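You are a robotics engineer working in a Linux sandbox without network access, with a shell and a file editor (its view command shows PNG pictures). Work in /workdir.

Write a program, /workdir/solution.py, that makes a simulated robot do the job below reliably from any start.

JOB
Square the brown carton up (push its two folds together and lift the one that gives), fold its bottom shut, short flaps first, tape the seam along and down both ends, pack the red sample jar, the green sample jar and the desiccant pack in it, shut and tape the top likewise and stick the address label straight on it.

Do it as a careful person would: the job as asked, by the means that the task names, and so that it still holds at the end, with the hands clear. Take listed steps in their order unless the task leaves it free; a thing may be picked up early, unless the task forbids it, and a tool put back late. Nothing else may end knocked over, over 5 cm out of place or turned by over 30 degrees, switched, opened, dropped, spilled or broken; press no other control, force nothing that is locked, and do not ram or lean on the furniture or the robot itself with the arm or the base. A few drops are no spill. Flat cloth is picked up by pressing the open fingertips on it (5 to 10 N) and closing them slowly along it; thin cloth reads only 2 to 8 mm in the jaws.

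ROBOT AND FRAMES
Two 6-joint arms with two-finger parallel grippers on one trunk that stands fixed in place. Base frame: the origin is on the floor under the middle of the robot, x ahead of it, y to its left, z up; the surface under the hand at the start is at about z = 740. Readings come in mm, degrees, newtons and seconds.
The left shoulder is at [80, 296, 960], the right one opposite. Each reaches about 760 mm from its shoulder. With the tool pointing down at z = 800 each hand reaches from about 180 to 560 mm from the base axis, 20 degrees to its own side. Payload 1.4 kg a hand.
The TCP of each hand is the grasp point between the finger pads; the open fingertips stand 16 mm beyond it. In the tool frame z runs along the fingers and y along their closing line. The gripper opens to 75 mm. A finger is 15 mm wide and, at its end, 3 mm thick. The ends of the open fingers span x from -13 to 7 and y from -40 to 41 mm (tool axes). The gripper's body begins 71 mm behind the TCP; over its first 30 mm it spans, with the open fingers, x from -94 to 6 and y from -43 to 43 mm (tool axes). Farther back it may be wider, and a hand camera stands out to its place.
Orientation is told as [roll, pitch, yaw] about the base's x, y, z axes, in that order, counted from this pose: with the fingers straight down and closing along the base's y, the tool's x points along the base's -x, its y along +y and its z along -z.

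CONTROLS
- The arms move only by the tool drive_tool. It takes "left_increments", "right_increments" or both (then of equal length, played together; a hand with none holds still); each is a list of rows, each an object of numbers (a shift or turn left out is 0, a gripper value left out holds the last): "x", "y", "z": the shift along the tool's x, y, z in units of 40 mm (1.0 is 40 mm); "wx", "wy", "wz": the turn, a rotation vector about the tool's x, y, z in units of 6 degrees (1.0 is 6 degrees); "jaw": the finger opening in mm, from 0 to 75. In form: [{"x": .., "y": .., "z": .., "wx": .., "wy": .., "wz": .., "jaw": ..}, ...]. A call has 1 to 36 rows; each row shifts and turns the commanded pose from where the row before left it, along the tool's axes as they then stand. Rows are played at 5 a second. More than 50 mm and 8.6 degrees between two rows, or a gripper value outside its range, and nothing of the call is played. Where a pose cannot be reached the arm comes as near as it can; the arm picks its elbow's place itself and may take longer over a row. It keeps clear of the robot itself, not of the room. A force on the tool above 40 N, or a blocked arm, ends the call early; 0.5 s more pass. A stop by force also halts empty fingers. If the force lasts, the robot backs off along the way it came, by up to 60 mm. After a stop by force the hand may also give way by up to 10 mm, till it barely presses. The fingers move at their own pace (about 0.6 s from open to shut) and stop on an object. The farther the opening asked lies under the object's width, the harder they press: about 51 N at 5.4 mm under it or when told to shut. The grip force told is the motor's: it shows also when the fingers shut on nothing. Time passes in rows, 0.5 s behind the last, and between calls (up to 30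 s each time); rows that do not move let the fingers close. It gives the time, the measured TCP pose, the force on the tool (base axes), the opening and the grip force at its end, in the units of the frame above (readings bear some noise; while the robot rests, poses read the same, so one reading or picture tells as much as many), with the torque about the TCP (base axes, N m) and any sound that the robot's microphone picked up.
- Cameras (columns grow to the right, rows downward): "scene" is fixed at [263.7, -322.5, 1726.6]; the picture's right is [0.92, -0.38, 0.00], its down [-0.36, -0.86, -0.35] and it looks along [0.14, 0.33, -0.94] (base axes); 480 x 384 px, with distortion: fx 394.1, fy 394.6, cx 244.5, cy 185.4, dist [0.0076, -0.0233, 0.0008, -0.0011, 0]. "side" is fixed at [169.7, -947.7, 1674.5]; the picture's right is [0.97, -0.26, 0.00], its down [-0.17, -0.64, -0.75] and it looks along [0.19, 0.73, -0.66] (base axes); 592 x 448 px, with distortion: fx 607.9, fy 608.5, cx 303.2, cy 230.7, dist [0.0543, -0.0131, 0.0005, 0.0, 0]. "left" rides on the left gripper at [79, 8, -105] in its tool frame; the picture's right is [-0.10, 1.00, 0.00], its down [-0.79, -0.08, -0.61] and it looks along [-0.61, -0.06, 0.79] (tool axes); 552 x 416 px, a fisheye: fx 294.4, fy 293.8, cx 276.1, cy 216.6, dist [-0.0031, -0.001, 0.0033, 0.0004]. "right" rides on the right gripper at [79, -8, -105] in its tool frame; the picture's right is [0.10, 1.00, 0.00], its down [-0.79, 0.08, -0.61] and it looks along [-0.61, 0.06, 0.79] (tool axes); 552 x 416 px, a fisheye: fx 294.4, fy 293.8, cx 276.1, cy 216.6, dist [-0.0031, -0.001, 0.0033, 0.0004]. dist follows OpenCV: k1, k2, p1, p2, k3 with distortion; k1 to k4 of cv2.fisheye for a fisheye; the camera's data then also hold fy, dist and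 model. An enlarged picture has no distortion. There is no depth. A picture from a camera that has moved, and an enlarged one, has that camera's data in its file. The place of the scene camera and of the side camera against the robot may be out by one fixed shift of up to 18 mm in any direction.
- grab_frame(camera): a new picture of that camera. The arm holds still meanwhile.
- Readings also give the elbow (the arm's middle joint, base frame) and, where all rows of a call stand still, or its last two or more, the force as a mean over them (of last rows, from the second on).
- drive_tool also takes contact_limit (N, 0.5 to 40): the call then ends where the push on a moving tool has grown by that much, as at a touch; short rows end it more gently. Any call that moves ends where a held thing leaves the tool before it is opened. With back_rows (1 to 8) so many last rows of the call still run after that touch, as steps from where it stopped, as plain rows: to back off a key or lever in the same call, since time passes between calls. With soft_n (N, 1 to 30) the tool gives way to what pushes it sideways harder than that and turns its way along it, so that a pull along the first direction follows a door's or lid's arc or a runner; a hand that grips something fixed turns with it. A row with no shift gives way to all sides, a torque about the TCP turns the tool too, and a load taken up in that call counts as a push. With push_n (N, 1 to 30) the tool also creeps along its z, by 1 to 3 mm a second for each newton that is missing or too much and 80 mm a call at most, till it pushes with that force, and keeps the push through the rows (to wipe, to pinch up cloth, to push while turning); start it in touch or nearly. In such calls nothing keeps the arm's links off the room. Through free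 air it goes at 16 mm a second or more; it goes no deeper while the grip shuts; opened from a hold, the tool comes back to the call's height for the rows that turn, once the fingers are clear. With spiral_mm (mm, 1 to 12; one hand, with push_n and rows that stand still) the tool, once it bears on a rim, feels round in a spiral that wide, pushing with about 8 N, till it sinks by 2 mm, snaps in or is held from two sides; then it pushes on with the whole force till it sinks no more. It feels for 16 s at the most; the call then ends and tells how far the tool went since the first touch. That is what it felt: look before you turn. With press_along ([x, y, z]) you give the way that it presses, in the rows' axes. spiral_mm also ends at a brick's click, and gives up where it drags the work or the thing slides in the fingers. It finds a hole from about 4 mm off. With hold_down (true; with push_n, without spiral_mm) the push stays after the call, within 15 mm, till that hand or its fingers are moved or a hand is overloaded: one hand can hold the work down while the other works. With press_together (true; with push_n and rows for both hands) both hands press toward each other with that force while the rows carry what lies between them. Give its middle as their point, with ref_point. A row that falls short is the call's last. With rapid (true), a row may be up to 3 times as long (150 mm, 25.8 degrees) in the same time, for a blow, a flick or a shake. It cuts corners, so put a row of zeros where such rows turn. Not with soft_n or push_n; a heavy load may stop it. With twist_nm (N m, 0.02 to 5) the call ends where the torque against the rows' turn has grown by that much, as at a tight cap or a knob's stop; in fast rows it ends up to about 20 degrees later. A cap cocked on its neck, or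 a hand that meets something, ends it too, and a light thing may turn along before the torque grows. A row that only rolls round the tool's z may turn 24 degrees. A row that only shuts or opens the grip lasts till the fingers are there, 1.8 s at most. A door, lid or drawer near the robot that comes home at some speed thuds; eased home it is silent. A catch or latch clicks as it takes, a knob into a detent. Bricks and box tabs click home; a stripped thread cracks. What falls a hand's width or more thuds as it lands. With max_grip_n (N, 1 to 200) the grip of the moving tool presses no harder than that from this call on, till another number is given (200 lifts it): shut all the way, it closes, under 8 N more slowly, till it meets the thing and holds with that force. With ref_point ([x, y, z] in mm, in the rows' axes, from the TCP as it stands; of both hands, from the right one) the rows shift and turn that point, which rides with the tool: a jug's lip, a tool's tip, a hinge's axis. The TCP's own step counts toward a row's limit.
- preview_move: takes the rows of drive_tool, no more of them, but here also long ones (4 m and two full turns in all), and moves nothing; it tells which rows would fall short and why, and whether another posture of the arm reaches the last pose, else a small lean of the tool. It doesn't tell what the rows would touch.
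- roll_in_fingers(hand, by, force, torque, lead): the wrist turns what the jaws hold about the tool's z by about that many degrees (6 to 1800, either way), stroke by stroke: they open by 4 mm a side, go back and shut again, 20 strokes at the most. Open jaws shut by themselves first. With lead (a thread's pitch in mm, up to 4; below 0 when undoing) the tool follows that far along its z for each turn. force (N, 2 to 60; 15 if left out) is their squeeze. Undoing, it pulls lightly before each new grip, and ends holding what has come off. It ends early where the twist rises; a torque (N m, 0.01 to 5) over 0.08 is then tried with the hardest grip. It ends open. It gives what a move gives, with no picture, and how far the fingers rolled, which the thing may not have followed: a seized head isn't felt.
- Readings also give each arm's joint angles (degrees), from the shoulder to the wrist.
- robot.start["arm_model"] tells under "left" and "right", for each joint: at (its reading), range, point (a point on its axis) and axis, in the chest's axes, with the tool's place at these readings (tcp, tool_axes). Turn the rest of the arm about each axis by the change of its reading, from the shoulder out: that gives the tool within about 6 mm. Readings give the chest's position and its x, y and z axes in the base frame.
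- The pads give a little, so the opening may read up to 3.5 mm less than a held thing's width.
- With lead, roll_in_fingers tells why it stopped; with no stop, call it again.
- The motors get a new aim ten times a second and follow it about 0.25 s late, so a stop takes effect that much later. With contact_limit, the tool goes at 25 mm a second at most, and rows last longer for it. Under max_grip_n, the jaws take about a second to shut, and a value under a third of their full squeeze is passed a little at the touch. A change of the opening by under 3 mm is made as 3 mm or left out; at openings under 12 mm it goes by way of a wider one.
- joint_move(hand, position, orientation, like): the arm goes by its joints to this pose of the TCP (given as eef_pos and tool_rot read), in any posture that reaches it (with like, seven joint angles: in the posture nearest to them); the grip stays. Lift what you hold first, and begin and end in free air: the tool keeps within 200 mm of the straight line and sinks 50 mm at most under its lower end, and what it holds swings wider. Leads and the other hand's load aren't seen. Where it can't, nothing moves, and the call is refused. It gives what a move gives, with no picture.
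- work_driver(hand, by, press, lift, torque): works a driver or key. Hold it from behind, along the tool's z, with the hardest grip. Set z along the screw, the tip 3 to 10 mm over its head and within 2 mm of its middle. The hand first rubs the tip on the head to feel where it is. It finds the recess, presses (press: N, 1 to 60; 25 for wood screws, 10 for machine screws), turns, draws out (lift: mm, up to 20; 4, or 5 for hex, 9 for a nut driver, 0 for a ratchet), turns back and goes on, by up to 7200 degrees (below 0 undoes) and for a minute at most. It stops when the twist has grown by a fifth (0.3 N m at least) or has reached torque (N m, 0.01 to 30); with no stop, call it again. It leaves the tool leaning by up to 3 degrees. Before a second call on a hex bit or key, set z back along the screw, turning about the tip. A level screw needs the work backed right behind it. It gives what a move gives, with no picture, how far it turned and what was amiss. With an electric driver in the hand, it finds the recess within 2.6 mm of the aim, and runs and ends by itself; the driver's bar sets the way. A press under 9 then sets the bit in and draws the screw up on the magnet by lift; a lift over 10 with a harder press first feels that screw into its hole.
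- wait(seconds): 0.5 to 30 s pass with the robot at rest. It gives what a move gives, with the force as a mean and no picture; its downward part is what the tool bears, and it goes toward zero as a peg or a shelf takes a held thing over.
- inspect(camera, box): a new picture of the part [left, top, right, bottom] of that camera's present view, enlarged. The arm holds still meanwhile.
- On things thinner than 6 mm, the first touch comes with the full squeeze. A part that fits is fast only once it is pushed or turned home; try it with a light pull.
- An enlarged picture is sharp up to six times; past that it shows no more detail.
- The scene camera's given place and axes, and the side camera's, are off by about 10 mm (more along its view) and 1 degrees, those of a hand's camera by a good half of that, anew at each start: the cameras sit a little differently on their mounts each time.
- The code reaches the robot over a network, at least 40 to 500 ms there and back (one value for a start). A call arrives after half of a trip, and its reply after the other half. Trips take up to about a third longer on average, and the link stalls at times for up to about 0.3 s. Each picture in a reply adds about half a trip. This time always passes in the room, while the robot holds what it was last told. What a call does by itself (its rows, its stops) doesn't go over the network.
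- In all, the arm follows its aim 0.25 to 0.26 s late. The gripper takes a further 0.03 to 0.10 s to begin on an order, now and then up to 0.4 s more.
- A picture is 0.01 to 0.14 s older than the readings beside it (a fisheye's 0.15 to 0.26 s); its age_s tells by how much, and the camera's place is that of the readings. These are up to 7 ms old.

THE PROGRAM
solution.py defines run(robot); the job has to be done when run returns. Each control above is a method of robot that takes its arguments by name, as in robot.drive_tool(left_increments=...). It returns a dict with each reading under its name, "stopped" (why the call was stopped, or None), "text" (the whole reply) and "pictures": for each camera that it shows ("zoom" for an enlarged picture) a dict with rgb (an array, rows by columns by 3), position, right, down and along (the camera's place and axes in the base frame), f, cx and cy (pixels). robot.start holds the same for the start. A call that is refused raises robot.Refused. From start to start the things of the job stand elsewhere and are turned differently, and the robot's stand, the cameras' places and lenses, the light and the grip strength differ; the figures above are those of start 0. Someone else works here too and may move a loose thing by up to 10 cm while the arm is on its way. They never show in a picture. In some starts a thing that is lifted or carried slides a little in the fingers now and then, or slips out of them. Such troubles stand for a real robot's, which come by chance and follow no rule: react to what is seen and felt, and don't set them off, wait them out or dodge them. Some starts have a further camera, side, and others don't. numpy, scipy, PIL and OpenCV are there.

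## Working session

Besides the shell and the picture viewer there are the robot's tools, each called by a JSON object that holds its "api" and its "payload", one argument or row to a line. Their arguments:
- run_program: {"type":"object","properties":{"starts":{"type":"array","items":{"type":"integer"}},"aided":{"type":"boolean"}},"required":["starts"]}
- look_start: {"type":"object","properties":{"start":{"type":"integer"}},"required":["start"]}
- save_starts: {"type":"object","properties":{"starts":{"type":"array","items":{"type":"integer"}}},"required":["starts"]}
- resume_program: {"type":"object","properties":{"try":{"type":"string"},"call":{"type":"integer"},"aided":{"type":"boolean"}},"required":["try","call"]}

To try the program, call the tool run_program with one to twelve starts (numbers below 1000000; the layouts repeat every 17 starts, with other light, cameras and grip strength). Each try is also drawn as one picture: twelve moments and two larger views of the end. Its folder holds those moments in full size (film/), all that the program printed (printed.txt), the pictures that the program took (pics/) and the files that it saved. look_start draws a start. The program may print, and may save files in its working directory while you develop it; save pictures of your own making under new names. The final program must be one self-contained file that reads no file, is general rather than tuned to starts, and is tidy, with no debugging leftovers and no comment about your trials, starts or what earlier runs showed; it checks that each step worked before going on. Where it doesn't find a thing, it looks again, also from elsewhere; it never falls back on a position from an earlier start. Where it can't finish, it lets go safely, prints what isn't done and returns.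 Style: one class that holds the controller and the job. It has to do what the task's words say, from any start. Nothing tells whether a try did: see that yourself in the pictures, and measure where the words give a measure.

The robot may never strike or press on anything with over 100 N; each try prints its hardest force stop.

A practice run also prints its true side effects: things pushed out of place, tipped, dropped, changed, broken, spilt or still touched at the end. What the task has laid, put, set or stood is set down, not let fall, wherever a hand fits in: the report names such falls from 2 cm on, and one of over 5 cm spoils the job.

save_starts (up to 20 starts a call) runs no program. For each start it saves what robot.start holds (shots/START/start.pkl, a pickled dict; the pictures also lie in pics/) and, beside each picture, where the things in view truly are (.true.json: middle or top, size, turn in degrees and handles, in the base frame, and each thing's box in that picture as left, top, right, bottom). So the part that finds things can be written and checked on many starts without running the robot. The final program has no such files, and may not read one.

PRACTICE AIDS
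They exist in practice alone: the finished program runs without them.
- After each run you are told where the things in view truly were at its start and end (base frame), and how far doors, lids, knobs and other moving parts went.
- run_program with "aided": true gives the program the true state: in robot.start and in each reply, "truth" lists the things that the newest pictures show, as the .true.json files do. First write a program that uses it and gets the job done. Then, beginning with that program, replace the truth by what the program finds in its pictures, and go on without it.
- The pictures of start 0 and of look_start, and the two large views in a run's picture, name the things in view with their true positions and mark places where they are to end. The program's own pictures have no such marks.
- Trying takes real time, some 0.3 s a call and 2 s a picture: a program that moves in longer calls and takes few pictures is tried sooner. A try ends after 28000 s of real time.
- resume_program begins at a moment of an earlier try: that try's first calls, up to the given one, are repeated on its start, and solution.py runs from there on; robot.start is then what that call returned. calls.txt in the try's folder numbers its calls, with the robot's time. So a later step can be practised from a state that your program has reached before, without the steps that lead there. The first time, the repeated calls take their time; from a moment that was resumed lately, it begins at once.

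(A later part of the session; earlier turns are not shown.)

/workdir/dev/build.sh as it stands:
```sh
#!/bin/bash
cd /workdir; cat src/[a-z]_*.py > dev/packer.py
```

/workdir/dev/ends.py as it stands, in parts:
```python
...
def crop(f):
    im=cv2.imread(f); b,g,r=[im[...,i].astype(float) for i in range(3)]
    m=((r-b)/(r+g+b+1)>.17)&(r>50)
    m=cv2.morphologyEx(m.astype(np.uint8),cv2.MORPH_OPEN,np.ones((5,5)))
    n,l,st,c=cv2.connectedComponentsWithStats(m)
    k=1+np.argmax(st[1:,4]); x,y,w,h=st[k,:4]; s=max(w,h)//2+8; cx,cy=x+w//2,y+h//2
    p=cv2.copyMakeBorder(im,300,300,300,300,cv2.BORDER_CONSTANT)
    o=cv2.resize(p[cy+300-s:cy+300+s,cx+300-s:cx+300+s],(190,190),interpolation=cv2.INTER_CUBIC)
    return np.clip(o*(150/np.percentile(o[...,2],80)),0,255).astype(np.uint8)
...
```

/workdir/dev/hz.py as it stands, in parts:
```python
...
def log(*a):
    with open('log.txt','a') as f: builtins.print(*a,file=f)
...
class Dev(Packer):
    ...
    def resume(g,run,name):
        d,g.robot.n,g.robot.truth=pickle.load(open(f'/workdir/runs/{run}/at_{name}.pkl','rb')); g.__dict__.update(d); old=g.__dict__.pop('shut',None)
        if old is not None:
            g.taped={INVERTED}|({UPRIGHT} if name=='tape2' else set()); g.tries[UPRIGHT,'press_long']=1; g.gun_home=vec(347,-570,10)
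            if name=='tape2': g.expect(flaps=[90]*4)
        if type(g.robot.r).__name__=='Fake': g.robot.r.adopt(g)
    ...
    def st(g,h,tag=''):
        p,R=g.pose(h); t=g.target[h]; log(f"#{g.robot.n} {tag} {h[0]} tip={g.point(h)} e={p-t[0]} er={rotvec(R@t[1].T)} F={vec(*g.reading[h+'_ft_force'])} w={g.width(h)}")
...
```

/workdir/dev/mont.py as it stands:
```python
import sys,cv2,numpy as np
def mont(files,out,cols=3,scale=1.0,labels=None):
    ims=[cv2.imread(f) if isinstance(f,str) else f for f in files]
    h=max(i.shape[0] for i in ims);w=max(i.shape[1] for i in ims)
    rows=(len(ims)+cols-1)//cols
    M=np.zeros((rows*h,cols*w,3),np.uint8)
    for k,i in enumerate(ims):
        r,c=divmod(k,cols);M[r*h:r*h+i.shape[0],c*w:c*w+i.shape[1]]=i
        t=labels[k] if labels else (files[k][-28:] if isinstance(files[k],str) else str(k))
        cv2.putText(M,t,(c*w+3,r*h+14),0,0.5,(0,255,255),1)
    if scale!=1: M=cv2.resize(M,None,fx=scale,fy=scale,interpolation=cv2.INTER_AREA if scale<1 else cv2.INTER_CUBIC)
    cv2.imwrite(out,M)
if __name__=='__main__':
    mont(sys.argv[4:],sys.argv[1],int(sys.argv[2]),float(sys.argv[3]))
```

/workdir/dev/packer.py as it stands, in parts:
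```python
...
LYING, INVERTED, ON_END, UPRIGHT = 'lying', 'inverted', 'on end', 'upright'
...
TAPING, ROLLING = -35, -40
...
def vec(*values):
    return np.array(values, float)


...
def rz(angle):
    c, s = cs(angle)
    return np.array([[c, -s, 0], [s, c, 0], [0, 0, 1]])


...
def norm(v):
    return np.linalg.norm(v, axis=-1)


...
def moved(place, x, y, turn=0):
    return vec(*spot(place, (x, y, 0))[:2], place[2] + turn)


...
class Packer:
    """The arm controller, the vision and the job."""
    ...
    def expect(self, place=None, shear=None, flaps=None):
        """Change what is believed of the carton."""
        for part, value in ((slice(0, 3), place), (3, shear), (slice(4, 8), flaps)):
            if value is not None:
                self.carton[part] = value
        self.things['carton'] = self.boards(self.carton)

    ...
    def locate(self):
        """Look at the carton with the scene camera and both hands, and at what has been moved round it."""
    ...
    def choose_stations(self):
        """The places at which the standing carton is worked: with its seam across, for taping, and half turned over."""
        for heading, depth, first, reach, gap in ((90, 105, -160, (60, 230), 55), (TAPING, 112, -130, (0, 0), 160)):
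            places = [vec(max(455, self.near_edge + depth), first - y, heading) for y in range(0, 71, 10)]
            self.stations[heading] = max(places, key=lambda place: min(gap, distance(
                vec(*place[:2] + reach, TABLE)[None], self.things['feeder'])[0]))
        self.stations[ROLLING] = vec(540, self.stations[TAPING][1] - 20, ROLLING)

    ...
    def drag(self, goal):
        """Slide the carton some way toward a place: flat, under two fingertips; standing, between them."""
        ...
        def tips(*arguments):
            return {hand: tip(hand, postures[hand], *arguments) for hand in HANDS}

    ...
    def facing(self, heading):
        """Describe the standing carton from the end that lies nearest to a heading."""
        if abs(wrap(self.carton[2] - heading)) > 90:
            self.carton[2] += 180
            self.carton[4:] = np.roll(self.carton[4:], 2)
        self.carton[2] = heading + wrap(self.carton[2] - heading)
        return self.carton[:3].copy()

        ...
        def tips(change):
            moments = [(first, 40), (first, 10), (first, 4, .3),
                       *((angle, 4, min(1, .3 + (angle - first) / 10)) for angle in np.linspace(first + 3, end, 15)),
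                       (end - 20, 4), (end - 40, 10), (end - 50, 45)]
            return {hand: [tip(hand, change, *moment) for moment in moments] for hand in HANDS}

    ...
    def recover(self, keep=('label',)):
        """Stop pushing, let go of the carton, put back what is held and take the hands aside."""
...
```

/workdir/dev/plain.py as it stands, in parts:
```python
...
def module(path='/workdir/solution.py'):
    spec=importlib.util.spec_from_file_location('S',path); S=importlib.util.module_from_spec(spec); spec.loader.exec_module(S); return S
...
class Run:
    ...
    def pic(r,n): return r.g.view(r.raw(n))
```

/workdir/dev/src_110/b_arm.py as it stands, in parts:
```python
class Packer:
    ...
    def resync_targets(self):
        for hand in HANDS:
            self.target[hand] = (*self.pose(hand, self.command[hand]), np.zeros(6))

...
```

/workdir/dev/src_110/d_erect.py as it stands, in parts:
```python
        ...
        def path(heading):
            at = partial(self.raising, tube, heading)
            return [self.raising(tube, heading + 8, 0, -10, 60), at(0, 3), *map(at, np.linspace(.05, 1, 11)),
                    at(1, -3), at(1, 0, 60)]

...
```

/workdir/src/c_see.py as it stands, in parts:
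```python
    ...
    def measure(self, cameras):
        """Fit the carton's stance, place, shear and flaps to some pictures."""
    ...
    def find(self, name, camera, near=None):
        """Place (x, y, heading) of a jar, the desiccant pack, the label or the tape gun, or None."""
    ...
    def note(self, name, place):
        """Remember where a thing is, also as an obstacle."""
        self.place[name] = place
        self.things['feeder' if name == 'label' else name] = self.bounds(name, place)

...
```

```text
truly, at the start (base frame, mm): brown carton middle [412.0, -70.0, 742.0], turned -90.0 degrees; red sample jar middle [300.0, 237.0, 760.0], turned 121.0 degrees; brown carton inside top [367.0, -70.0, 823.0], turned -90.0 degrees; green sample jar middle [424.0, 189.0, 760.0], turned -6.0 degrees; desiccant pack middle [430.0, 304.0, 752.0], turned -174.0 degrees; address label middle [527.0, 190.0, 815.0], turned -90.0 degrees; brown carton left bottom flap middle [325.0, -35.0, 748.0], turned to 0.0 degrees (shut 90.0, open 0.0); brown carton front bottom flap middle [321.0, -70.0, 742.0], turned to 0.0 degrees (shut 90.0, open 0.0); brown carton left wall middle [412.0, -35.0, 748.0], turned to 2.0 degrees (shut 90.0, open 0.0); brown carton back bottom flap middle [321.0, -230.0, 751.0], turned to 0.0 degrees (shut 90.0, open 0.0); brown carton left top flap middle [499.0, -35.0, 748.0], turned to 0.0 degrees (shut 90.0, open 0.0); brown carton back wall middle [412.0, -230.0, 751.0], turned to 178.0 degrees (shut 90.0, open 0.0); brown carton right bottom flap middle [324.0, -265.0, 745.0], turned to -0.0 degrees (shut 90.0, open 0.0); brown carton front top flap middle [503.0, -70.0, 742.0], turned to 0.0 degrees (shut 90.0, open 0.0); brown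 carton right wall middle [412.0, -265.0, 745.0], turned to 2.0 degrees (shut 90.0, open 0.0); brown carton back top flap middle [503.0, -230.0, 751.0], turned to 0.0 degrees (shut 90.0, open 0.0)
truly, at the end (base frame, mm): brown carton middle [412.0, -201.0, 792.0], turned 146.0 degrees; red sample jar middle [523.0, -168.0, 767.0], turned 28.0 degrees; brown carton inside top [458.0, -133.0, 748.0], turned 146.0 degrees; green sample jar middle [475.0, -137.0, 765.0], turned -142.0 degrees; desiccant pack middle [405.0, -101.0, 759.0], turned 141.0 degrees; address label middle [437.0, -157.0, 845.0], turned -125.0 degrees; label feeder middle [553.0, 190.0, 777.0], turned -90.0 degrees; brown carton front top flap middle [435.0, -167.0, 843.0], turned to 90.1 degrees (shut 90.0, open 0.0); brown carton right top flap middle [394.0, -90.0, 839.0], turned to 89.8 degrees (shut 90.0, open 0.0); brown carton back top flap middle [480.0, -98.0, 843.0], turned to 90.1 degrees (shut 90.0, open 0.0); brown carton left top flap middle [521.0, -175.0, 839.0], turned to 89.8 degrees (shut 90.0, open 0.0)
truly, parts that move: brown carton left bottom flap turns from 90 (shut) to 0 (open) degrees: 0 at the start, 0 to 139.3 on the way, 89.7 at the end; brown carton front bottom flap turns from 90 (shut) to 0 (open) degrees: 0 at the start, -2.6 to 90.3 on the way, 90 at the end; brown carton left wall turns from 90 (shut) to 0 (open) degrees: 2 at the start, 2 to 98.1 on the way, 89.8 at the end; brown carton back bottom flap turns from 90 (shut) to 0 (open) degrees: 0 at the start, -2.2 to 90.3 on the way, 90 at the end; brown carton left top flap turns from 90 (shut) to 0 (open) degrees: 0 at the start, 0 to 128.9 on the way, 89.8 at the end; brown carton back wall turns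 from 90 (shut) to 0 (open) degrees: 178 at the start, 81.9 to 178 on the way, 90.2 at the end; brown carton right bottom flap turns from 90 (shut) to 0 (open) degrees: -0 at the start, -0 to 137.6 on the way, 89.7 at the end; brown carton front top flap turns from 90 (shut) to 0 (open) degrees: 0 at the start, -0.9 to 90.3 on the way, 90.1 at the end
The carton is packed, taped and labelled.

start 137: the program ran to its end; ended at 1250 s after 548 calls; force stops 0; side effects: none; picture: runs/112_start137/film.png
truly, at the start (base frame, mm): red sample jar middle [323.0, -84.0, 760.0], turned 158.0 degrees; brown carton inside top [473.0, -120.0, 823.0], turned -89.0 degrees; green sample jar middle [394.0, 214.0, 760.0], turned -178.0 degrees; desiccant pack middle [395.0, 102.0, 752.0], turned -1.0 degrees; address label middle [571.0, 132.0, 815.0], turned -79.0 degrees; brown carton left bottom flap middle [430.0, -85.0, 748.0], turned to 0.0 degrees (shut 90.0, open 0.0); brown carton front bottom flap middle [426.0, -120.0, 742.0], turned to 0.0 degrees (shut 90.0, open 0.0); brown carton back bottom flap middle [428.0, -280.0, 751.0], turned to 0.0 degrees (shut 90.0, open 0.0); brown carton left wall middle [517.0, -84.0, 748.0], turned to 2.0 degrees (shut 90.0, open 0.0); brown carton right bottom flap middle [432.0, -315.0, 745.0], turned to -0.0 degrees (shut 90.0, open 0.0); brown carton back wall middle [519.0, -279.0, 751.0], turned to 178.0 degrees (shut 90.0, open 0.0); brown carton right wall middle [520.0, -314.0, 745.0], turned to 2.0 degrees (shut 90.0, open 0.0); brown carton left top flap middle [605.0, -83.0, 748.0], turned to 0.0 degrees (shut 90.0, open 0.0); label feeder middle [597.0, 137.0, 777.0], turned -79.0 degrees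; brown carton front top flap middle [609.0, -118.0, 742.0], turned to 0.0 degrees (shut 90.0, open 0.0); brown carton back top flap middle [611.0, -278.0, 751.0], turned to 0.0 degrees (shut 90.0, open 0.0)
truly, at the end (base frame, mm): brown carton middle [401.0, -239.0, 792.0], turned 144.0 degrees; red sample jar middle [518.0, -211.0, 767.0], turned 122.0 degrees; brown carton inside top [448.0, -173.0, 748.0], turned 144.0 degrees; green sample jar middle [469.0, -177.0, 765.0], turned 151.0 degrees; desiccant pack middle [399.0, -133.0, 759.0], turned 141.0 degrees; address label middle [431.0, -205.0, 845.0], turned -128.0 degrees; label feeder middle [597.0, 137.0, 777.0], turned -79.0 degrees; brown carton front top flap middle [424.0, -206.0, 843.0], turned to 90.1 degrees (shut 90.0, open 0.0); brown carton right top flap middle [387.0, -128.0, 839.0], turned to 89.8 degrees (shut 90.0, open 0.0)
truly, parts that move: brown carton left bottom flap turns from 90 (shut) to 0 (open) degrees: 0 at the start, 0 to 139.2 on the way, 89.7 at the end; brown carton front bottom flap turns from 90 (shut) to 0 (open) degrees: 0 at the start, -2.6 to 90.3 on the way, 90 at the end; brown carton back bottom flap turns from 90 (shut) to 0 (open) degrees: 0 at the start, -2.3 to 90.3 on the way, 90 at the end; brown carton left wall turns from 90 (shut) to 0 (open) degrees: 2 at the start, 2 to 100.9 on the way, 89.7 at the end; brown carton right bottom flap turns from 90 (shut) to 0 (open) degrees: -0 at the start, -0 to 137.3 on the way, 89.7 at the end; brown carton back wall turns from 90 (shut) to 0 (open) degrees: 178 at the start, 79.1 to 178 on the way, 90.3 at the end; brown carton right wall turns from 90 (shut) to 0 (open) degrees: 2 at the start, 2 to 100.9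 on the way, 89.7 at the end; brown carton left top flap turns from 90 (shut) to 0 (open) degrees: 0 at the start, 0 to 128.9 on the way, 89.8 at the end
Trouble: the red has been moved
The carton is packed, taped and labelled.

start 138: the program ran to its end; ended at 1260 s after 546 calls; force stops 0; side effects: none; picture: runs/112_start138/film.png
truly, at the start (base frame, mm): brown carton middle [500.0, -211.0, 742.0], turned -73.0 degrees; red sample jar middle [569.0, 140.0, 760.0], turned 179.0 degrees; brown carton inside top [458.0, -224.0, 823.0], turned -73.0 degrees; green sample jar middle [451.0, 72.0, 760.0], turned 68.0 degrees; desiccant pack middle [564.0, 8.0, 752.0], turned 129.0 degrees; address label middle [703.0, 62.0, 815.0], turned -123.0 degrees; brown carton left bottom flap middle [407.0, -203.0, 748.0], turned to 0.0 degrees (shut 90.0, open 0.0); brown carton front bottom flap middle [413.0, -238.0, 742.0], turned to 0.0 degrees (shut 90.0, open 0.0); brown carton left wall middle [490.0, -178.0, 748.0], turned to 2.0 degrees (shut 90.0, open 0.0); brown carton back bottom flap middle [459.0, -391.0, 751.0], turned to 0.0 degrees (shut 90.0, open 0.0); brown carton right bottom flap middle [473.0, -423.0, 745.0], turned to -0.0 degrees (shut 90.0, open 0.0); brown carton back wall middle [547.0, -365.0, 751.0], turned to 178.0 degrees (shut 90.0, open 0.0); brown carton left top flap middle [574.0, -153.0, 748.0], turned to 0.0 degrees (shut 90.0, open 0.0); brown carton front top flap middle [588.0, -185.0, 742.0], turned to 0.0 degrees (shut 90.0, open 0.0); brown carton right wall middle [557.0, -398.0, 745.0], turned to 2.0 degrees (shut 90.0, open 0.0); brown carton back top flap middle [634.0, -338.0, 751.0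], turned to 0.0 degrees (shut 90.0, open 0.0)
truly, at the end (base frame, mm): brown carton middle [435.0, -212.0, 792.0], turned 145.0 degrees; red sample jar middle [544.0, -180.0, 767.0], turned 157.0 degrees; brown carton inside top [482.0, -145.0, 748.0], turned 145.0 degrees; green sample jar middle [501.0, -152.0, 765.0], turned 23.0 degrees; desiccant pack middle [429.0, -109.0, 759.0], turned -37.0 degrees; address label middle [457.0, -177.0, 845.0], turned -125.0 degrees; brown carton front top flap middle [459.0, -178.0, 843.0], turned to 90.2 degrees (shut 90.0, open 0.0); brown carton right top flap middle [420.0, -101.0, 839.0], turned to 89.9 degrees (shut 90.0, open 0.0)
truly, parts that move: brown carton left bottom flap turns from 90 (shut) to 0 (open) degrees: 0 at the start, 0 to 138.8 on the way, 89.7 at the end; brown carton front bottom flap turns from 90 (shut) to 0 (open) degrees: 0 at the start, -3 to 90.3 on the way, 90 at the end; brown carton left wall turns from 90 (shut) to 0 (open) degrees: 2 at the start, 2 to 91.2 on the way, 89.8 at the end; brown carton back bottom flap turns from 90 (shut) to 0 (open) degrees: 0 at the start, -3.1 to 90.3 on the way, 90 at the end; brown carton right bottom flap turns from 90 (shut) to 0 (open) degrees: -0 at the start, -0 to 137.3 on the way, 89.7 at the end; brown carton back wall turns from 90 (shut) to 0 (open) degrees: 178 at the start, 88.8 to 178 on the way, 90.2 at the end; brown carton left top flap turns from 90 (shut) to 0 (open) degrees: 0 at the start, 0 to 128.8 on the way, 89.9 at the end; brown carton front top flap turns from 90 (shut) to 0 (open) degrees: 0 at the start, -1.7 to 90.3 on the way, 90.2 at the end
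Trouble: stopped in row 6 (right hand): the held thing left the tool; the commanded pose is now the measured one
The carton is packed, taped and labelled.
```

```bash
cd /workdir
fs=""; for s in $(seq 127 138); do f=$(ls runs/112_start$s/pics/*zoom.png | tail -1); fs="$fs $f"; done; python3 dev/mont.py /tmp/m1.png 6 0.5 $fs; sed -i 's/>.17)&(r>50)/>.11)\&(r>35)/' dev/ends.py; python3 dev/ends.py 112 $(seq -s, 127 138)
```

```text
127 [295, 526]
128 [596, 823]
129 [269, 503]
130 [276, 492]
131 [288, 531]
132 [335, 601]
133 [295, 526]
134 [297, 548]
135 [294, 510]
136 [256, 489]
137 [277, 534]
138 [313, 543]
```

View /tmp/m1.png

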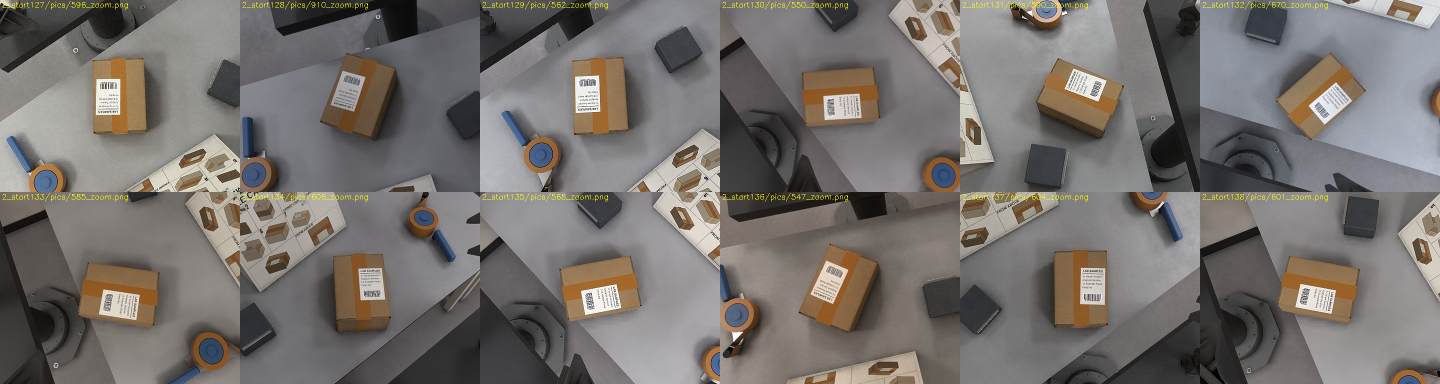

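View /tmp/m.png

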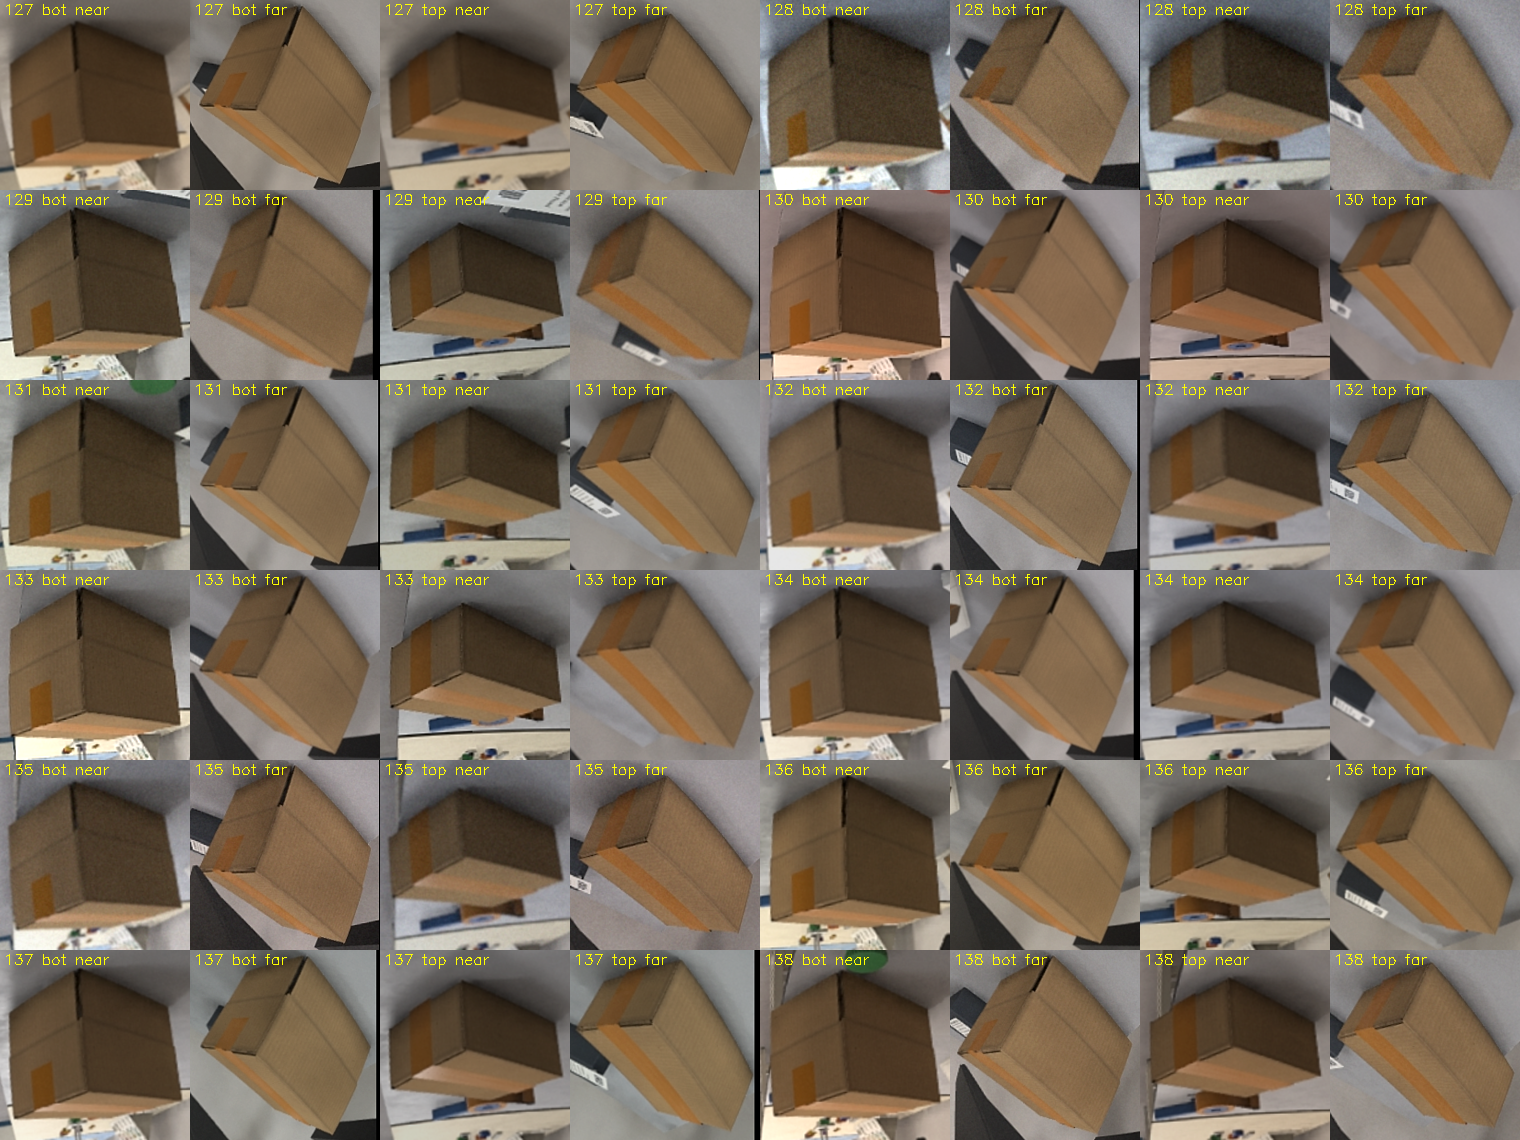

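```bash
cd /workdir; cat > dev/goods.py <<'EOF'
"the zoom picture after the last of the goods went in (4 or so looks before the top is taped)"
import sys,glob,os,cv2,numpy as np
sys.path.insert(0,'/workdir/dev')
from mont import mont
run=sys.argv[1]; ims=[];labs=[]
for s in sys.argv[2].split(','):
    fs=sorted(glob.glob(f'/workdir/runs/{run}_start{s}/pics/*.png')); k=[os.path.basename(f)[4:-4] for f in fs]; n=[int(os.path.basename(f)[:3]) for f in fs]
    i=[i for i in range(1,len(fs)-4) if k[i:i+5]==['zoom','left','right','right','zoom'] and n[i]-n[i-1]>20][-1]
    z=[j for j in range(i) if k[j]=='zoom'][-5]; im=cv2.imread(fs[z]); im=(255*(im/255)**.6).astype(np.uint8)
    ims.append(im); labs.append(f'{s} {n[z]}')
mont(ims,'/tmp/m.png',6,.52,labs)
EOF
python3 dev/goods.py 112 $(seq -s, 127 138); ls runs/112_start128/pics/*.png | xargs -n1 basename | sed 's/.png//;s/_left/L/;s/_right/R/;s/_zoom/Z/;s/_scene/S/' | tr '\n' ' ' | cut -c100-1000; sed -n '/def drag/,/^    def [a-z]/p' src/d_erect.py
```

```text
045R 048R 049Z 050Z 053R 055Z 056L 057R 060L 062L 075L 078L 091L 093L 107L 108R 115Z 116L 117R 120L 121R 134Z 135L 136R 139L 140R 158Z 159L 160R 163L 172Z 173L 174R 177L 178R 185Z 186L 187R 191L 192R 205Z 206L 207R 209L 220Z 221L 222R 226L 227R 232Z 233L 234R 237R 239R 248R 251L 255R 258R 269Z 270L 271R 274L 275R 281Z 282L 283R 286L 287R 292Z 293L 294R 298L 299R 304Z 305L 306R 309L 310R 316Z 317L 318R 324Z 325L 326R 329L 330R 336Z 337L 338R 341L 342R 347Z 348L 349R 353L 354R 359Z 360L 361R 364L 365R 371Z 372L 373R 379Z 380L 381R 384L 385R 390Z 391L 392R 396L 397R 402Z 403L 404R 407L 408R 414Z 415L 416R 419L 420R 425Z 426L 427R 431Z 432L 433R 436L 437R 443Z 444L 445R 448L 449R 454Z 455L 456R 459L 460R 466Z 467L 468R 471L 472R 477Z 478L 479R 485Z 486L 487R 491L 492R 497Z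 498L 499R 502L 503R 508Z 509L 510R 513L 514R 520Z 521L 522R 525L 526R 531Z 532L 533R 539Z 540L 541R 544L 545R 551Z 552L 5
    def drag(self, goal):
        """Slide the carton some way toward a place: flat, under two fingertips; standing, between them."""
        now, flat = self.footprint(), self.stance == LYING
        clear = 40 + 160 * cs(self.carton[3])[1] * flat
        end = now + (goal - now) / max(1, abs(goal[2] - now[2]) / 45)
        middle = (now[2] + end[2]) / 2
        first = 0 if flat else middle if self.stance == ON_END else wrap(middle + 5, 90) - 5
        holds = [(0, first)] if self.stance in (LYING, ON_END) else product((0, -.35, -.7), (first, first + 90))

        def tip(hand, posture, share, gap=0, force=0, pull=0):
            ahead, side, _ = (rz(square - middle) * (along, SIDE[hand], 0)).T
            point = 105 * side + 9 * EZ if flat else (side + ahead) * (118.4, 83.4, 0) + (HINGE[self.stance] - 22) * EZ
            out = EZ if flat else side
            before, after = (now + (end - now) * f for f in (share, share + .01))
            here, there = spot(before, point + gap * out), spot(after, point + gap * out)
            onward = (there - here) / (norm(there - here) + .05)
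            return way(here, aim(*posture), pull * onward - force * rz(before[2]) @ out)

        def tips(*arguments):
            return {hand: tip(hand, postures[hand], *arguments) for hand in HANDS}

        for along, square in holds:
            postures = {hand: self.best(
                [(heading, pitch) for pitch in (10, 25, 40, 55) for heading in (0, -25, -50, 25)] if flat else
                [(square - SIDE[hand] * turn, pitch, SIDE[hand] * roll)
                 for roll, pitches in product((0, 45), ((55, 65, 78), (42, 30)))
                 for turn in (90, 70, 110, 55, 125, 45, 35) for pitch in pitches],
                lambda posture: {hand: [tip(hand, posture, f, gap, 6) for f in (0, 1) for gap in (0, clear)]},
                opening=0) for hand in HANDS}
            if all(postures.values()):
                break
        require(all(postures.values()), 'the hands cannot get at the carton')
        self.approach(tips(0, clear), 0)
        sliding = [tips(f, 0, 6, .6 + 3 * flat) for f in np.linspace(0, 1, 6)]
        self.move(both(tips(0, 1), tips(0, 0, 6), *sliding), step=10, hold=2)
        self.expect(end, 2 if flat else None)
        self.move(both(tips(1), tips(1, clear)))

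    def open_tube(self):
```

View /tmp/m.png

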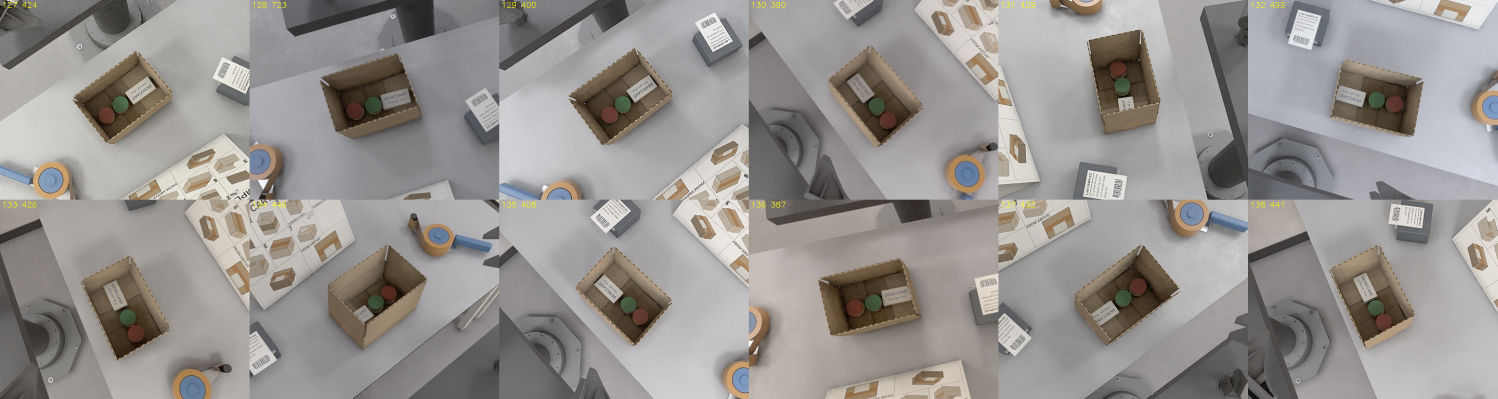

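{"api": "save_starts", "payload": {
  "starts": [127,128,134,135]
}}

```text
shots/127: start.pkl, pics/000_scene.true.json, pics/000_right.true.json, pics/000_left.true.json, pics/000_side.true.json
shots/128: start.pkl, pics/000_scene.true.json, pics/000_right.true.json, pics/000_left.true.json, pics/000_side.true.json
shots/134: start.pkl, pics/000_scene.true.json, pics/000_right.true.json, pics/000_left.true.json, pics/000_side.true.json
shots/135: start.pkl, pics/000_scene.true.json, pics/000_right.true.json, pics/000_left.true.json, pics/000_side.true.json
```

```bash
cd /workdir; p=runs/112_start128/pics; python3 dev/mont.py /tmp/m.png 6 0.52 $p/{220,232,269,281,292,304,359,414,466,531,551}_zoom.png $(ls $p/5[6-9]*_zoom.png | head -1); sed -n '/def choose_stations/,/^$/p' src/*.py
```

```text
    def choose_stations(self):
        """The places at which the standing carton is worked: with its seam across, for taping, and half turned over."""
        for heading, depth, first, reach, gap in ((90, 105, -160, (60, 230), 55), (TAPING, 112, -130, (0, 0), 160)):
            places = [vec(max(455, self.near_edge + depth), first - y, heading) for y in range(0, 71, 10)]
            self.stations[heading] = max(places, key=lambda place: min(gap, distance(
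                vec(*place[:2] + reach, TABLE)[None], self.things['feeder'])[0]))
        self.stations[ROLLING] = vec(540, self.stations[TAPING][1] - 20, ROLLING)
```

View /tmp/m.png

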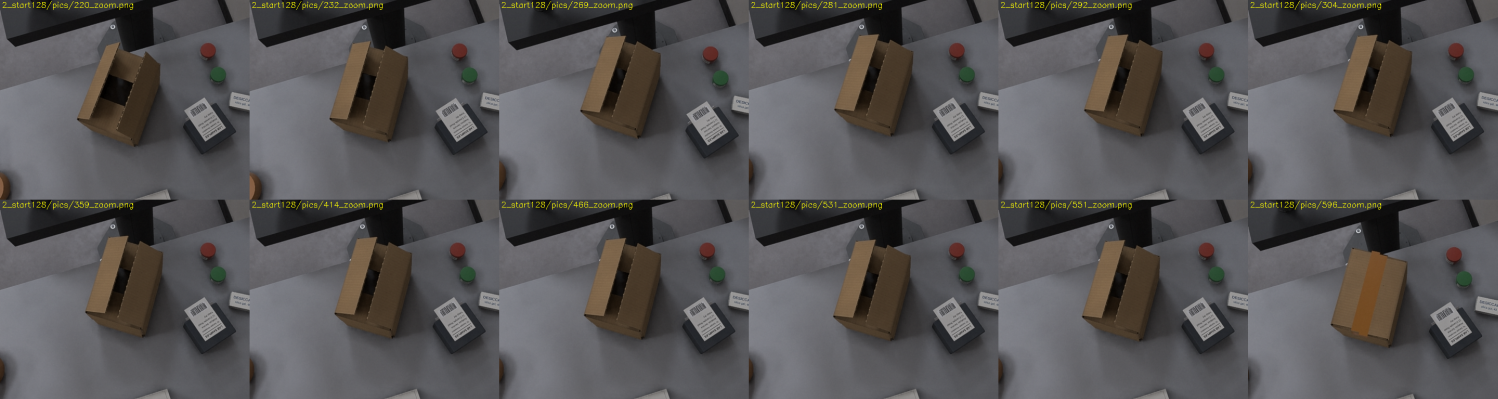

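```bash
cd /workdir && cat > /tmp/t.py <<'EOF'
import sys; sys.path.insert(0,'/workdir/dev')
from plain import *
S=module(); r=Run(S,'112_start128'); g=r.g; g.choose_stations(); print(g.near_edge,g.stations)
g.stance=S.INVERTED; g.carton=np.r_[g.stations[-35],90,40,85,40,85]
ns=list(r.names)
for i,n in enumerate(ns):
    if r.names[n]=='zoom' and 215<n<600:
        try: g.measure([r.pic(k) for k in ns[i:i+3]])
        except RuntimeError as e: print(n,e); continue
        d=g.facing(-35)-g.stations[-35]; print(n,g.carton.round().astype(int),d.round(),S.norm(d*(.7,1,2.5)).round())
EOF
python3 /tmp/t.py; grep -n "self.drag\|self.bring\|slack" src/*.py
```

```text
278.0 {90: array([ 455., -230.,   90.]), -35: array([ 455., -130.,  -35.]), -40: array([ 540., -150.,  -40.])}
220 [ 452 -136  -36   93   38   88   30   88] [-3. -6. -1.] 6.0
232 [ 440 -136  -30   92   50   88   51   88] [-15.  -6.   5.] 17.0
269 [ 416 -125  -33   93   55   88   55   88] [-39.   5.   2.] 28.0
281 [ 427 -110  -32   93   56   88   54   88] [-28.  20.   3.] 29.0
292 [ 427 -110  -32   93   56   88   54   88] [-28.  20.   3.] 29.0
304 [ 428 -111  -32   93   56   88   55   88] [-27.  19.   3.] 28.0
316 [ 429 -112  -32   93   56   88   54   88] [-26.  18.   3.] 27.0
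324 [ 429 -112  -32   93   55   88   54   88] [-26.  18.   3.] 27.0
336 [ 430 -113  -31   93   56   88   54   88] [-25.  17.   4.] 26.0
347 [ 431 -113  -31   93   55   88   54   88] [-24.  17.   4.] 26.0
359 [ 432 -114  -31   93   55   88   54   88] [-23.  16.   4.] 25.0
371 [ 432 -115  -31   93   56   88   54   88] [-23.  15.   4.] 24.0
379 [ 432 -114  -31   93   55   88   54   88] [-23.  16.   4.] 24.0
390 [ 433 -115  -31   93   55   88   54   88] [-22.  15.   4.] 24.0
402 [ 434 -115  -31   93   56   88   54   88] [-21.  15.   4.] 23.0
414 [ 435 -116  -31   93   56   88   54   88] [-20.  14.   4.] 23.0
425 [ 435 -117  -30   93   56   88   54   88] [-20.  13.   5.] 22.0
431 [ 435 -116  -30   93   56   88   55   88] [-20.  14.   5.] 23.0
443 [ 436 -117  -30   93   55   88   54   88] [-19.  13.   5.] 22.0
454 [ 437 -117  -30   93   55   88   54   88] [-18.  13.   5.] 21.0
466 [ 438 -118  -30   93   55   88   54   88] [-17.  12.   5.] 21.0
477 [ 439 -118  -30   93   55   88   55   88] [-16.  12.   5.] 21.0
485 [ 439 -118  -30   93   55   88   55   88] [-16.  12.   5.] 21.0
497 [ 440 -118  -30   93   55   88   54   88] [-15.  12.   5.] 20.0
508 [ 440 -119  -30   93   55   88   54   88] [-15.  11.   5.] 19.0
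520 [ 441 -119  -30   93   55   88   54   88] [-14.  11.   5.] 19.0
531 [ 442 -119  -31   93   55   88   54   88] [-13.  11.   4.] 18.0
539 [ 442 -119  -31   93   56   88   54   88] [-13.  11.   4.] 18.0
551 [ 443 -121  -31   93   55   88   54   88] [-12.   9.   4.] 16.0
596 [ 449 -120  -29   93   53   88   42   88] [-6. 10.  6.] 19.0
src/b_arm.py:20:        self.near_edge, self.stations, self.slack = None, {}, None
src/d_erect.py:227:            self.drag(places[1])
src/e_close.py:19:    def bring(self, heading, shift=0, slack=0):
src/e_close.py:23:            near = norm((now - goal) * (.7, 1, 2.5)) < self.slack + slack
src/e_close.py:28:                self.drag(goal)
src/e_close.py:83:        self.bring(90, slack=20)
src/e_close.py:100:        self.bring(90)
src/e_close.py:120:        self.bring(90)
src/e_close.py:135:        self.bring(TAPING)
src/e_close.py:236:        self.bring(TAPING)
src/e_close.py:319:        self.bring(heading, slack=16 * (self.stance == ON_END))
src/f_fill.py:172:        self.bring(heading)
src/g_label.py:25:        self.bring(TAPING, option[0])
src/h_job.py:74:                step, self.slack, troubled = self.next_step(), 17 if troubled else 27, False
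```

```bash
cd /workdir
cat dev/stub.sh; sed -n 60,100p dev/hz.py; sed -n '/def park/,/^$/p;/def anchor/,/^$/p;/def best/,/^$/p' src/b_arm.py; k=$(ls runs/112_start128/pics/*zoom.png | grep -n 281_ | cut -d: -f1); grep inspect runs/112_start128/calls.txt | sed -n "${k}p"
```

```text
#!/bin/bash
# stub.sh RUN MARK ['python statements before go']
cat > /workdir/solution.py <<X
import sys; sys.path.insert(0,'/workdir/dev')
from hz import *
def run(robot):
    g=Dev(robot)
    $( [ "$1" != - ] && echo "g.resume('$1','$2')" )
    $3
    g.go()
X
cd /workdir; bash dev/build.sh
        if cam in HANDS or at is None: g.robot.grab_frame(camera=cam); return
        cam=cam if cam in g.given else 'scene'; g.mount.setdefault(cam,np.zeros(6)); Packer.shoot(g,cam,vec(*at),r)
    def st(g,h,tag=''):
        p,R=g.pose(h); t=g.target[h]; log(f"#{g.robot.n} {tag} {h[0]} tip={g.point(h)} e={p-t[0]} er={rotvec(R@t[1].T)} F={vec(*g.reading[h+'_ft_force'])} w={g.width(h)}")
    def steps(g,*names):
        try:
            for n in names:
                if callable(n): n(g); g.mark(n.__name__)
                else: getattr(g,n.split(':')[0].rstrip('2'))(*n.split(':')[1:]); g.mark(n.replace(':','_'))
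        except Exception as e: log('FAILED',repr(e),[f'{f.name}:{f.lineno}' for f in traceback.extract_tb(e.__traceback__)[1:]],'\n  ',traceback.extract_tb(e.__traceback__)[-1 if type(e)!=RuntimeError else max(-2,-len(traceback.extract_tb(e.__traceback__)))].line); g.mark('failed')
    until=None; most=99; troubles=0
    def next_step(g):
        s=super().next_step(); n=s.__name__ if s else 'done'; log(f'#{g.robot.n} t={g.robot.t:.0f} -> {n}')
        if g.until and g.until(g,n): raise Halt
        return s
    def go(g):
        import packer
        def pr(*a):
            e=sys.exc_info()[1]
            if e is None: return log(*a)
            log(f'#{g.robot.n} TROUBLE',str(e)[:140],' '.join(f'{f.name}:{f.lineno}' for f in traceback.extract_tb(e.__traceback__)[1:] if 'hz.py' not in f.filename)); g.troubles+=1; g.mark(f'trouble{g.robot.n}',True); g.snap()
            if g.troubles>g.most: raise Halt
        packer.print=pr
        try: g.work()
        except Halt: log('halted')
        except Exception as e: log('CRASH',repr(e),[f'{f.name}:{f.lineno}' for f in traceback.extract_tb(e.__traceback__)[1:]])
        g.mark('end')
    def snap(g):
        if type(g.robot.r).__name__=='Fake': return
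        g.peek('side',spot(g.carton,(0,0,100)) if g.carton is not None else None,330); g.angs('snap',False)
        for h in HANDS: g.st(h)
    def see_label(g,*a):
        p=super().see_label(*a); log('   label seen',p); return p
    def inspect_tape(g):
        import packer; a=packer.sample
        def f(im,px):
            v=a(im,px)
            if v.shape[1:]==(4,): log('   tape',(v@(-1,1,1,-1)*50).round().astype(int))
            return v
        packer.sample=f
        try: super().inspect_tape()
    def best(self, options, plan, good=8, least=0, **settings):
        """The first of the options whose plan has room enough, else the one with the most, else None."""
        best = None
        for option in options:
            room = self.room(plan(option), enough=least, **settings)
            if room > least:
                best, least = option, room
            if least >= good:
                break
        return best

    def park(self, *hands):
        """Take the hands aside, to where their cameras watch the carton."""
        for hand in hands or sorted(HANDS, key=lambda hand: -self.point(hand)[2]):
            if norm(self.command[hand] - PARKED[hand]) > 1:
                self.transit(hand, (*self.pose(hand, PARKED[hand]), np.zeros(6)))

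    def anchor(self, hand):
        """Make the robot's own commanded pose equal to ours."""
        position, axes = forward(hand, self.command[hand])[:2]
        angles = Rotation.from_matrix(axes @ DOWN).as_euler('xyz', degrees=True)
        self.reading = self.robot.joint_move(hand=hand, position=position.tolist(), orientation=angles.tolist(),
                                             like=np.insert(self.command[hand], 2, 0).tolist())
239 500.1 s inspect
```

```bash
cd /workdir && cat > /tmp/t.py <<'EOF'
import sys; sys.path.insert(0,'/workdir/dev')
from plain import *
S=module(); r=Run(S,'112_start128'); g=r.g; g.choose_stations()
g.stance=S.INVERTED; g.carton=S.vec(427,-110,-32,93,56,88,54,88); g.measure([r.pic(k) for k in (281,282,283)])
c=r.pic(281)
for n in ('red','green','pack'):
    p=g.find(n,c); print(n,p)
    if p is not None: g.note(n,p)
g.note('gun',S.vec(400,-570,20)); g.gun_home=None
g.command=dict(S.PARKED); g.resync_targets(); g.slack=17; g.tries[S.INVERTED,'press_long']=1
d={k:v for k,v in g.__dict__.items() if k not in('robot','clouds','cameras','reading','jaw')}
pickle.dump((d,241,{}),open('/workdir/runs/112_start128/at_drag.pkl','wb'))
b=g.best
def best(o,*a,**k):
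    x=b(o,*a,**k); print('   posture',x); return x
g.best=best; g.approach=g.move=lambda *a,**k:None
g.drag(g.stations[-35])
EOF
python3 /tmp/t.py; sed -n '/def move/,/^$/p;/def approach/,/^$/p' src/b_arm.py; sed -n 46,52p dev/hz.py
```

```text
red [361.5 181.    0. ]
green [447.5 187.    0. ]
pack None
   posture (np.float64(-103.61517747681067), 65, 0)
   posture (np.float64(56.38482252318933), 55, 0)
    def move(self, paths, step=15, turn=6, hold=0, jaw=None):
        """Take the hands together through their waypoints along straight lines."""
        paths = {hand: path if isinstance(path, list) else [path] for hand, path in paths.items()}
        commands = {hand: [] for hand in paths}
        for leg in zip(*paths.values()):
            ends = {hand: (self.target[hand], end) for hand, end in zip(paths, leg)}
            count = 1 + int(max(self.rows_along(hand, a, b, step, turn) for hand, (a, b) in ends.items()))
            for hand, (a, b) in ends.items():
                swing = rotvec(a[1].T @ b[1])
                for f in np.arange(1, count + 1) / count:
                    q, margin = self.solve(hand, (a[0] + (b[0] - a[0]) * f, a[1] @ turned(swing * f),
                                                  a[2] + (b[2] - a[2]) * f))
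                    if margin < 0:
                        self.resync_targets()
                        raise RuntimeError(f'the {hand} hand cannot reach {b[0].round()}')
                    commands[hand].append(q)
                self.target[hand] = b
        self.play({hand: path + path[-1:] * hold for hand, path in commands.items()}, jaw)

    def approach(self, waypoints, jaw):
        """Bring the hands up to the carton, and make sure that it is still in its place."""
        for hand, waypoint in waypoints.items():
            self.transit(hand, waypoint, jaw[hand] if isinstance(jaw, dict) else jaw)
        self.glance(*waypoints)

    def angs(g,tag='',fresh=True):
        if not g.robot.truth: return
        if fresh: g.robot.grab_frame(camera='scene')
        o=[''.join(w[0] for w in n.split())+'='+str(round(t['now'])) for n,t in sorted(g.robot.truth.items()) if 'now' in t and t['n']>=g.robot.n-2*(not fresh) and n not in('back wall','left wall') and (abs(t['now'])>3.5)]
        a,b,c=g.T('left wall'),g.T('right wall'),g.T('carton'); m=''
        if a and b and hasattr(g,'gauge'): m=(vec(*a['centre'])+b['centre'])/2; m=f"{g.mine((*m[:2],c['yaw']))} z={m[2]:.0f} tilt={c['tilt']}"+'?'*(min(a['n'],b['n'],c['n'])<g.robot.n-2)
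        log(f'#{g.robot.n}',tag,*o,m)
```

```bash
cd /workdir && bash dev/stub.sh - - "pass" >/dev/null; cat > solution.py <<'EOF'
import sys,inspect,textwrap; sys.path.insert(0,'/workdir/dev')
from hz import *
import packer
def variant(pitches='(55, 65, 78)',force=6,pull=.6):
    s=textwrap.dedent(inspect.getsource(Packer.drag)).replace('(55, 65, 78)',pitches).replace('0, 6, .6',f'0, {force}, {pull}').replace('tips(0, 0, 6)',f'tips(0, 0, {force})')
    s=s.replace("    self.expect(end,","    log('   postures',{h:vec(*p).round() for h,p in postures.items()}); [self.st(h) for h in HANDS]\n    self.expect(end,")
    ns=dict(vars(packer),log=log); exec(s,ns); return ns['drag']
def run(robot):
    g=Dev(robot); g.resume('112_start128','drag')
    g.locate()
    for name,kw in (('as is',{}),('level',dict(pitches='(78, 65, 55)')),('10 N',dict(force=10)),('pull 2',dict(pull=2))):
        for d in (30,-30):
            try:
                a=g.facing(TAPING); variant(**kw)(g,moved(a,d,0)); g.locate(); b=g.facing(TAPING)
                log('RESULT',name,d,((b-a)@rz(a[2])).round(1))
            except RuntimeError as e: log('RESULT',name,d,e); g.recover(); g.locate()
EOF
```

```text
(no output)
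```

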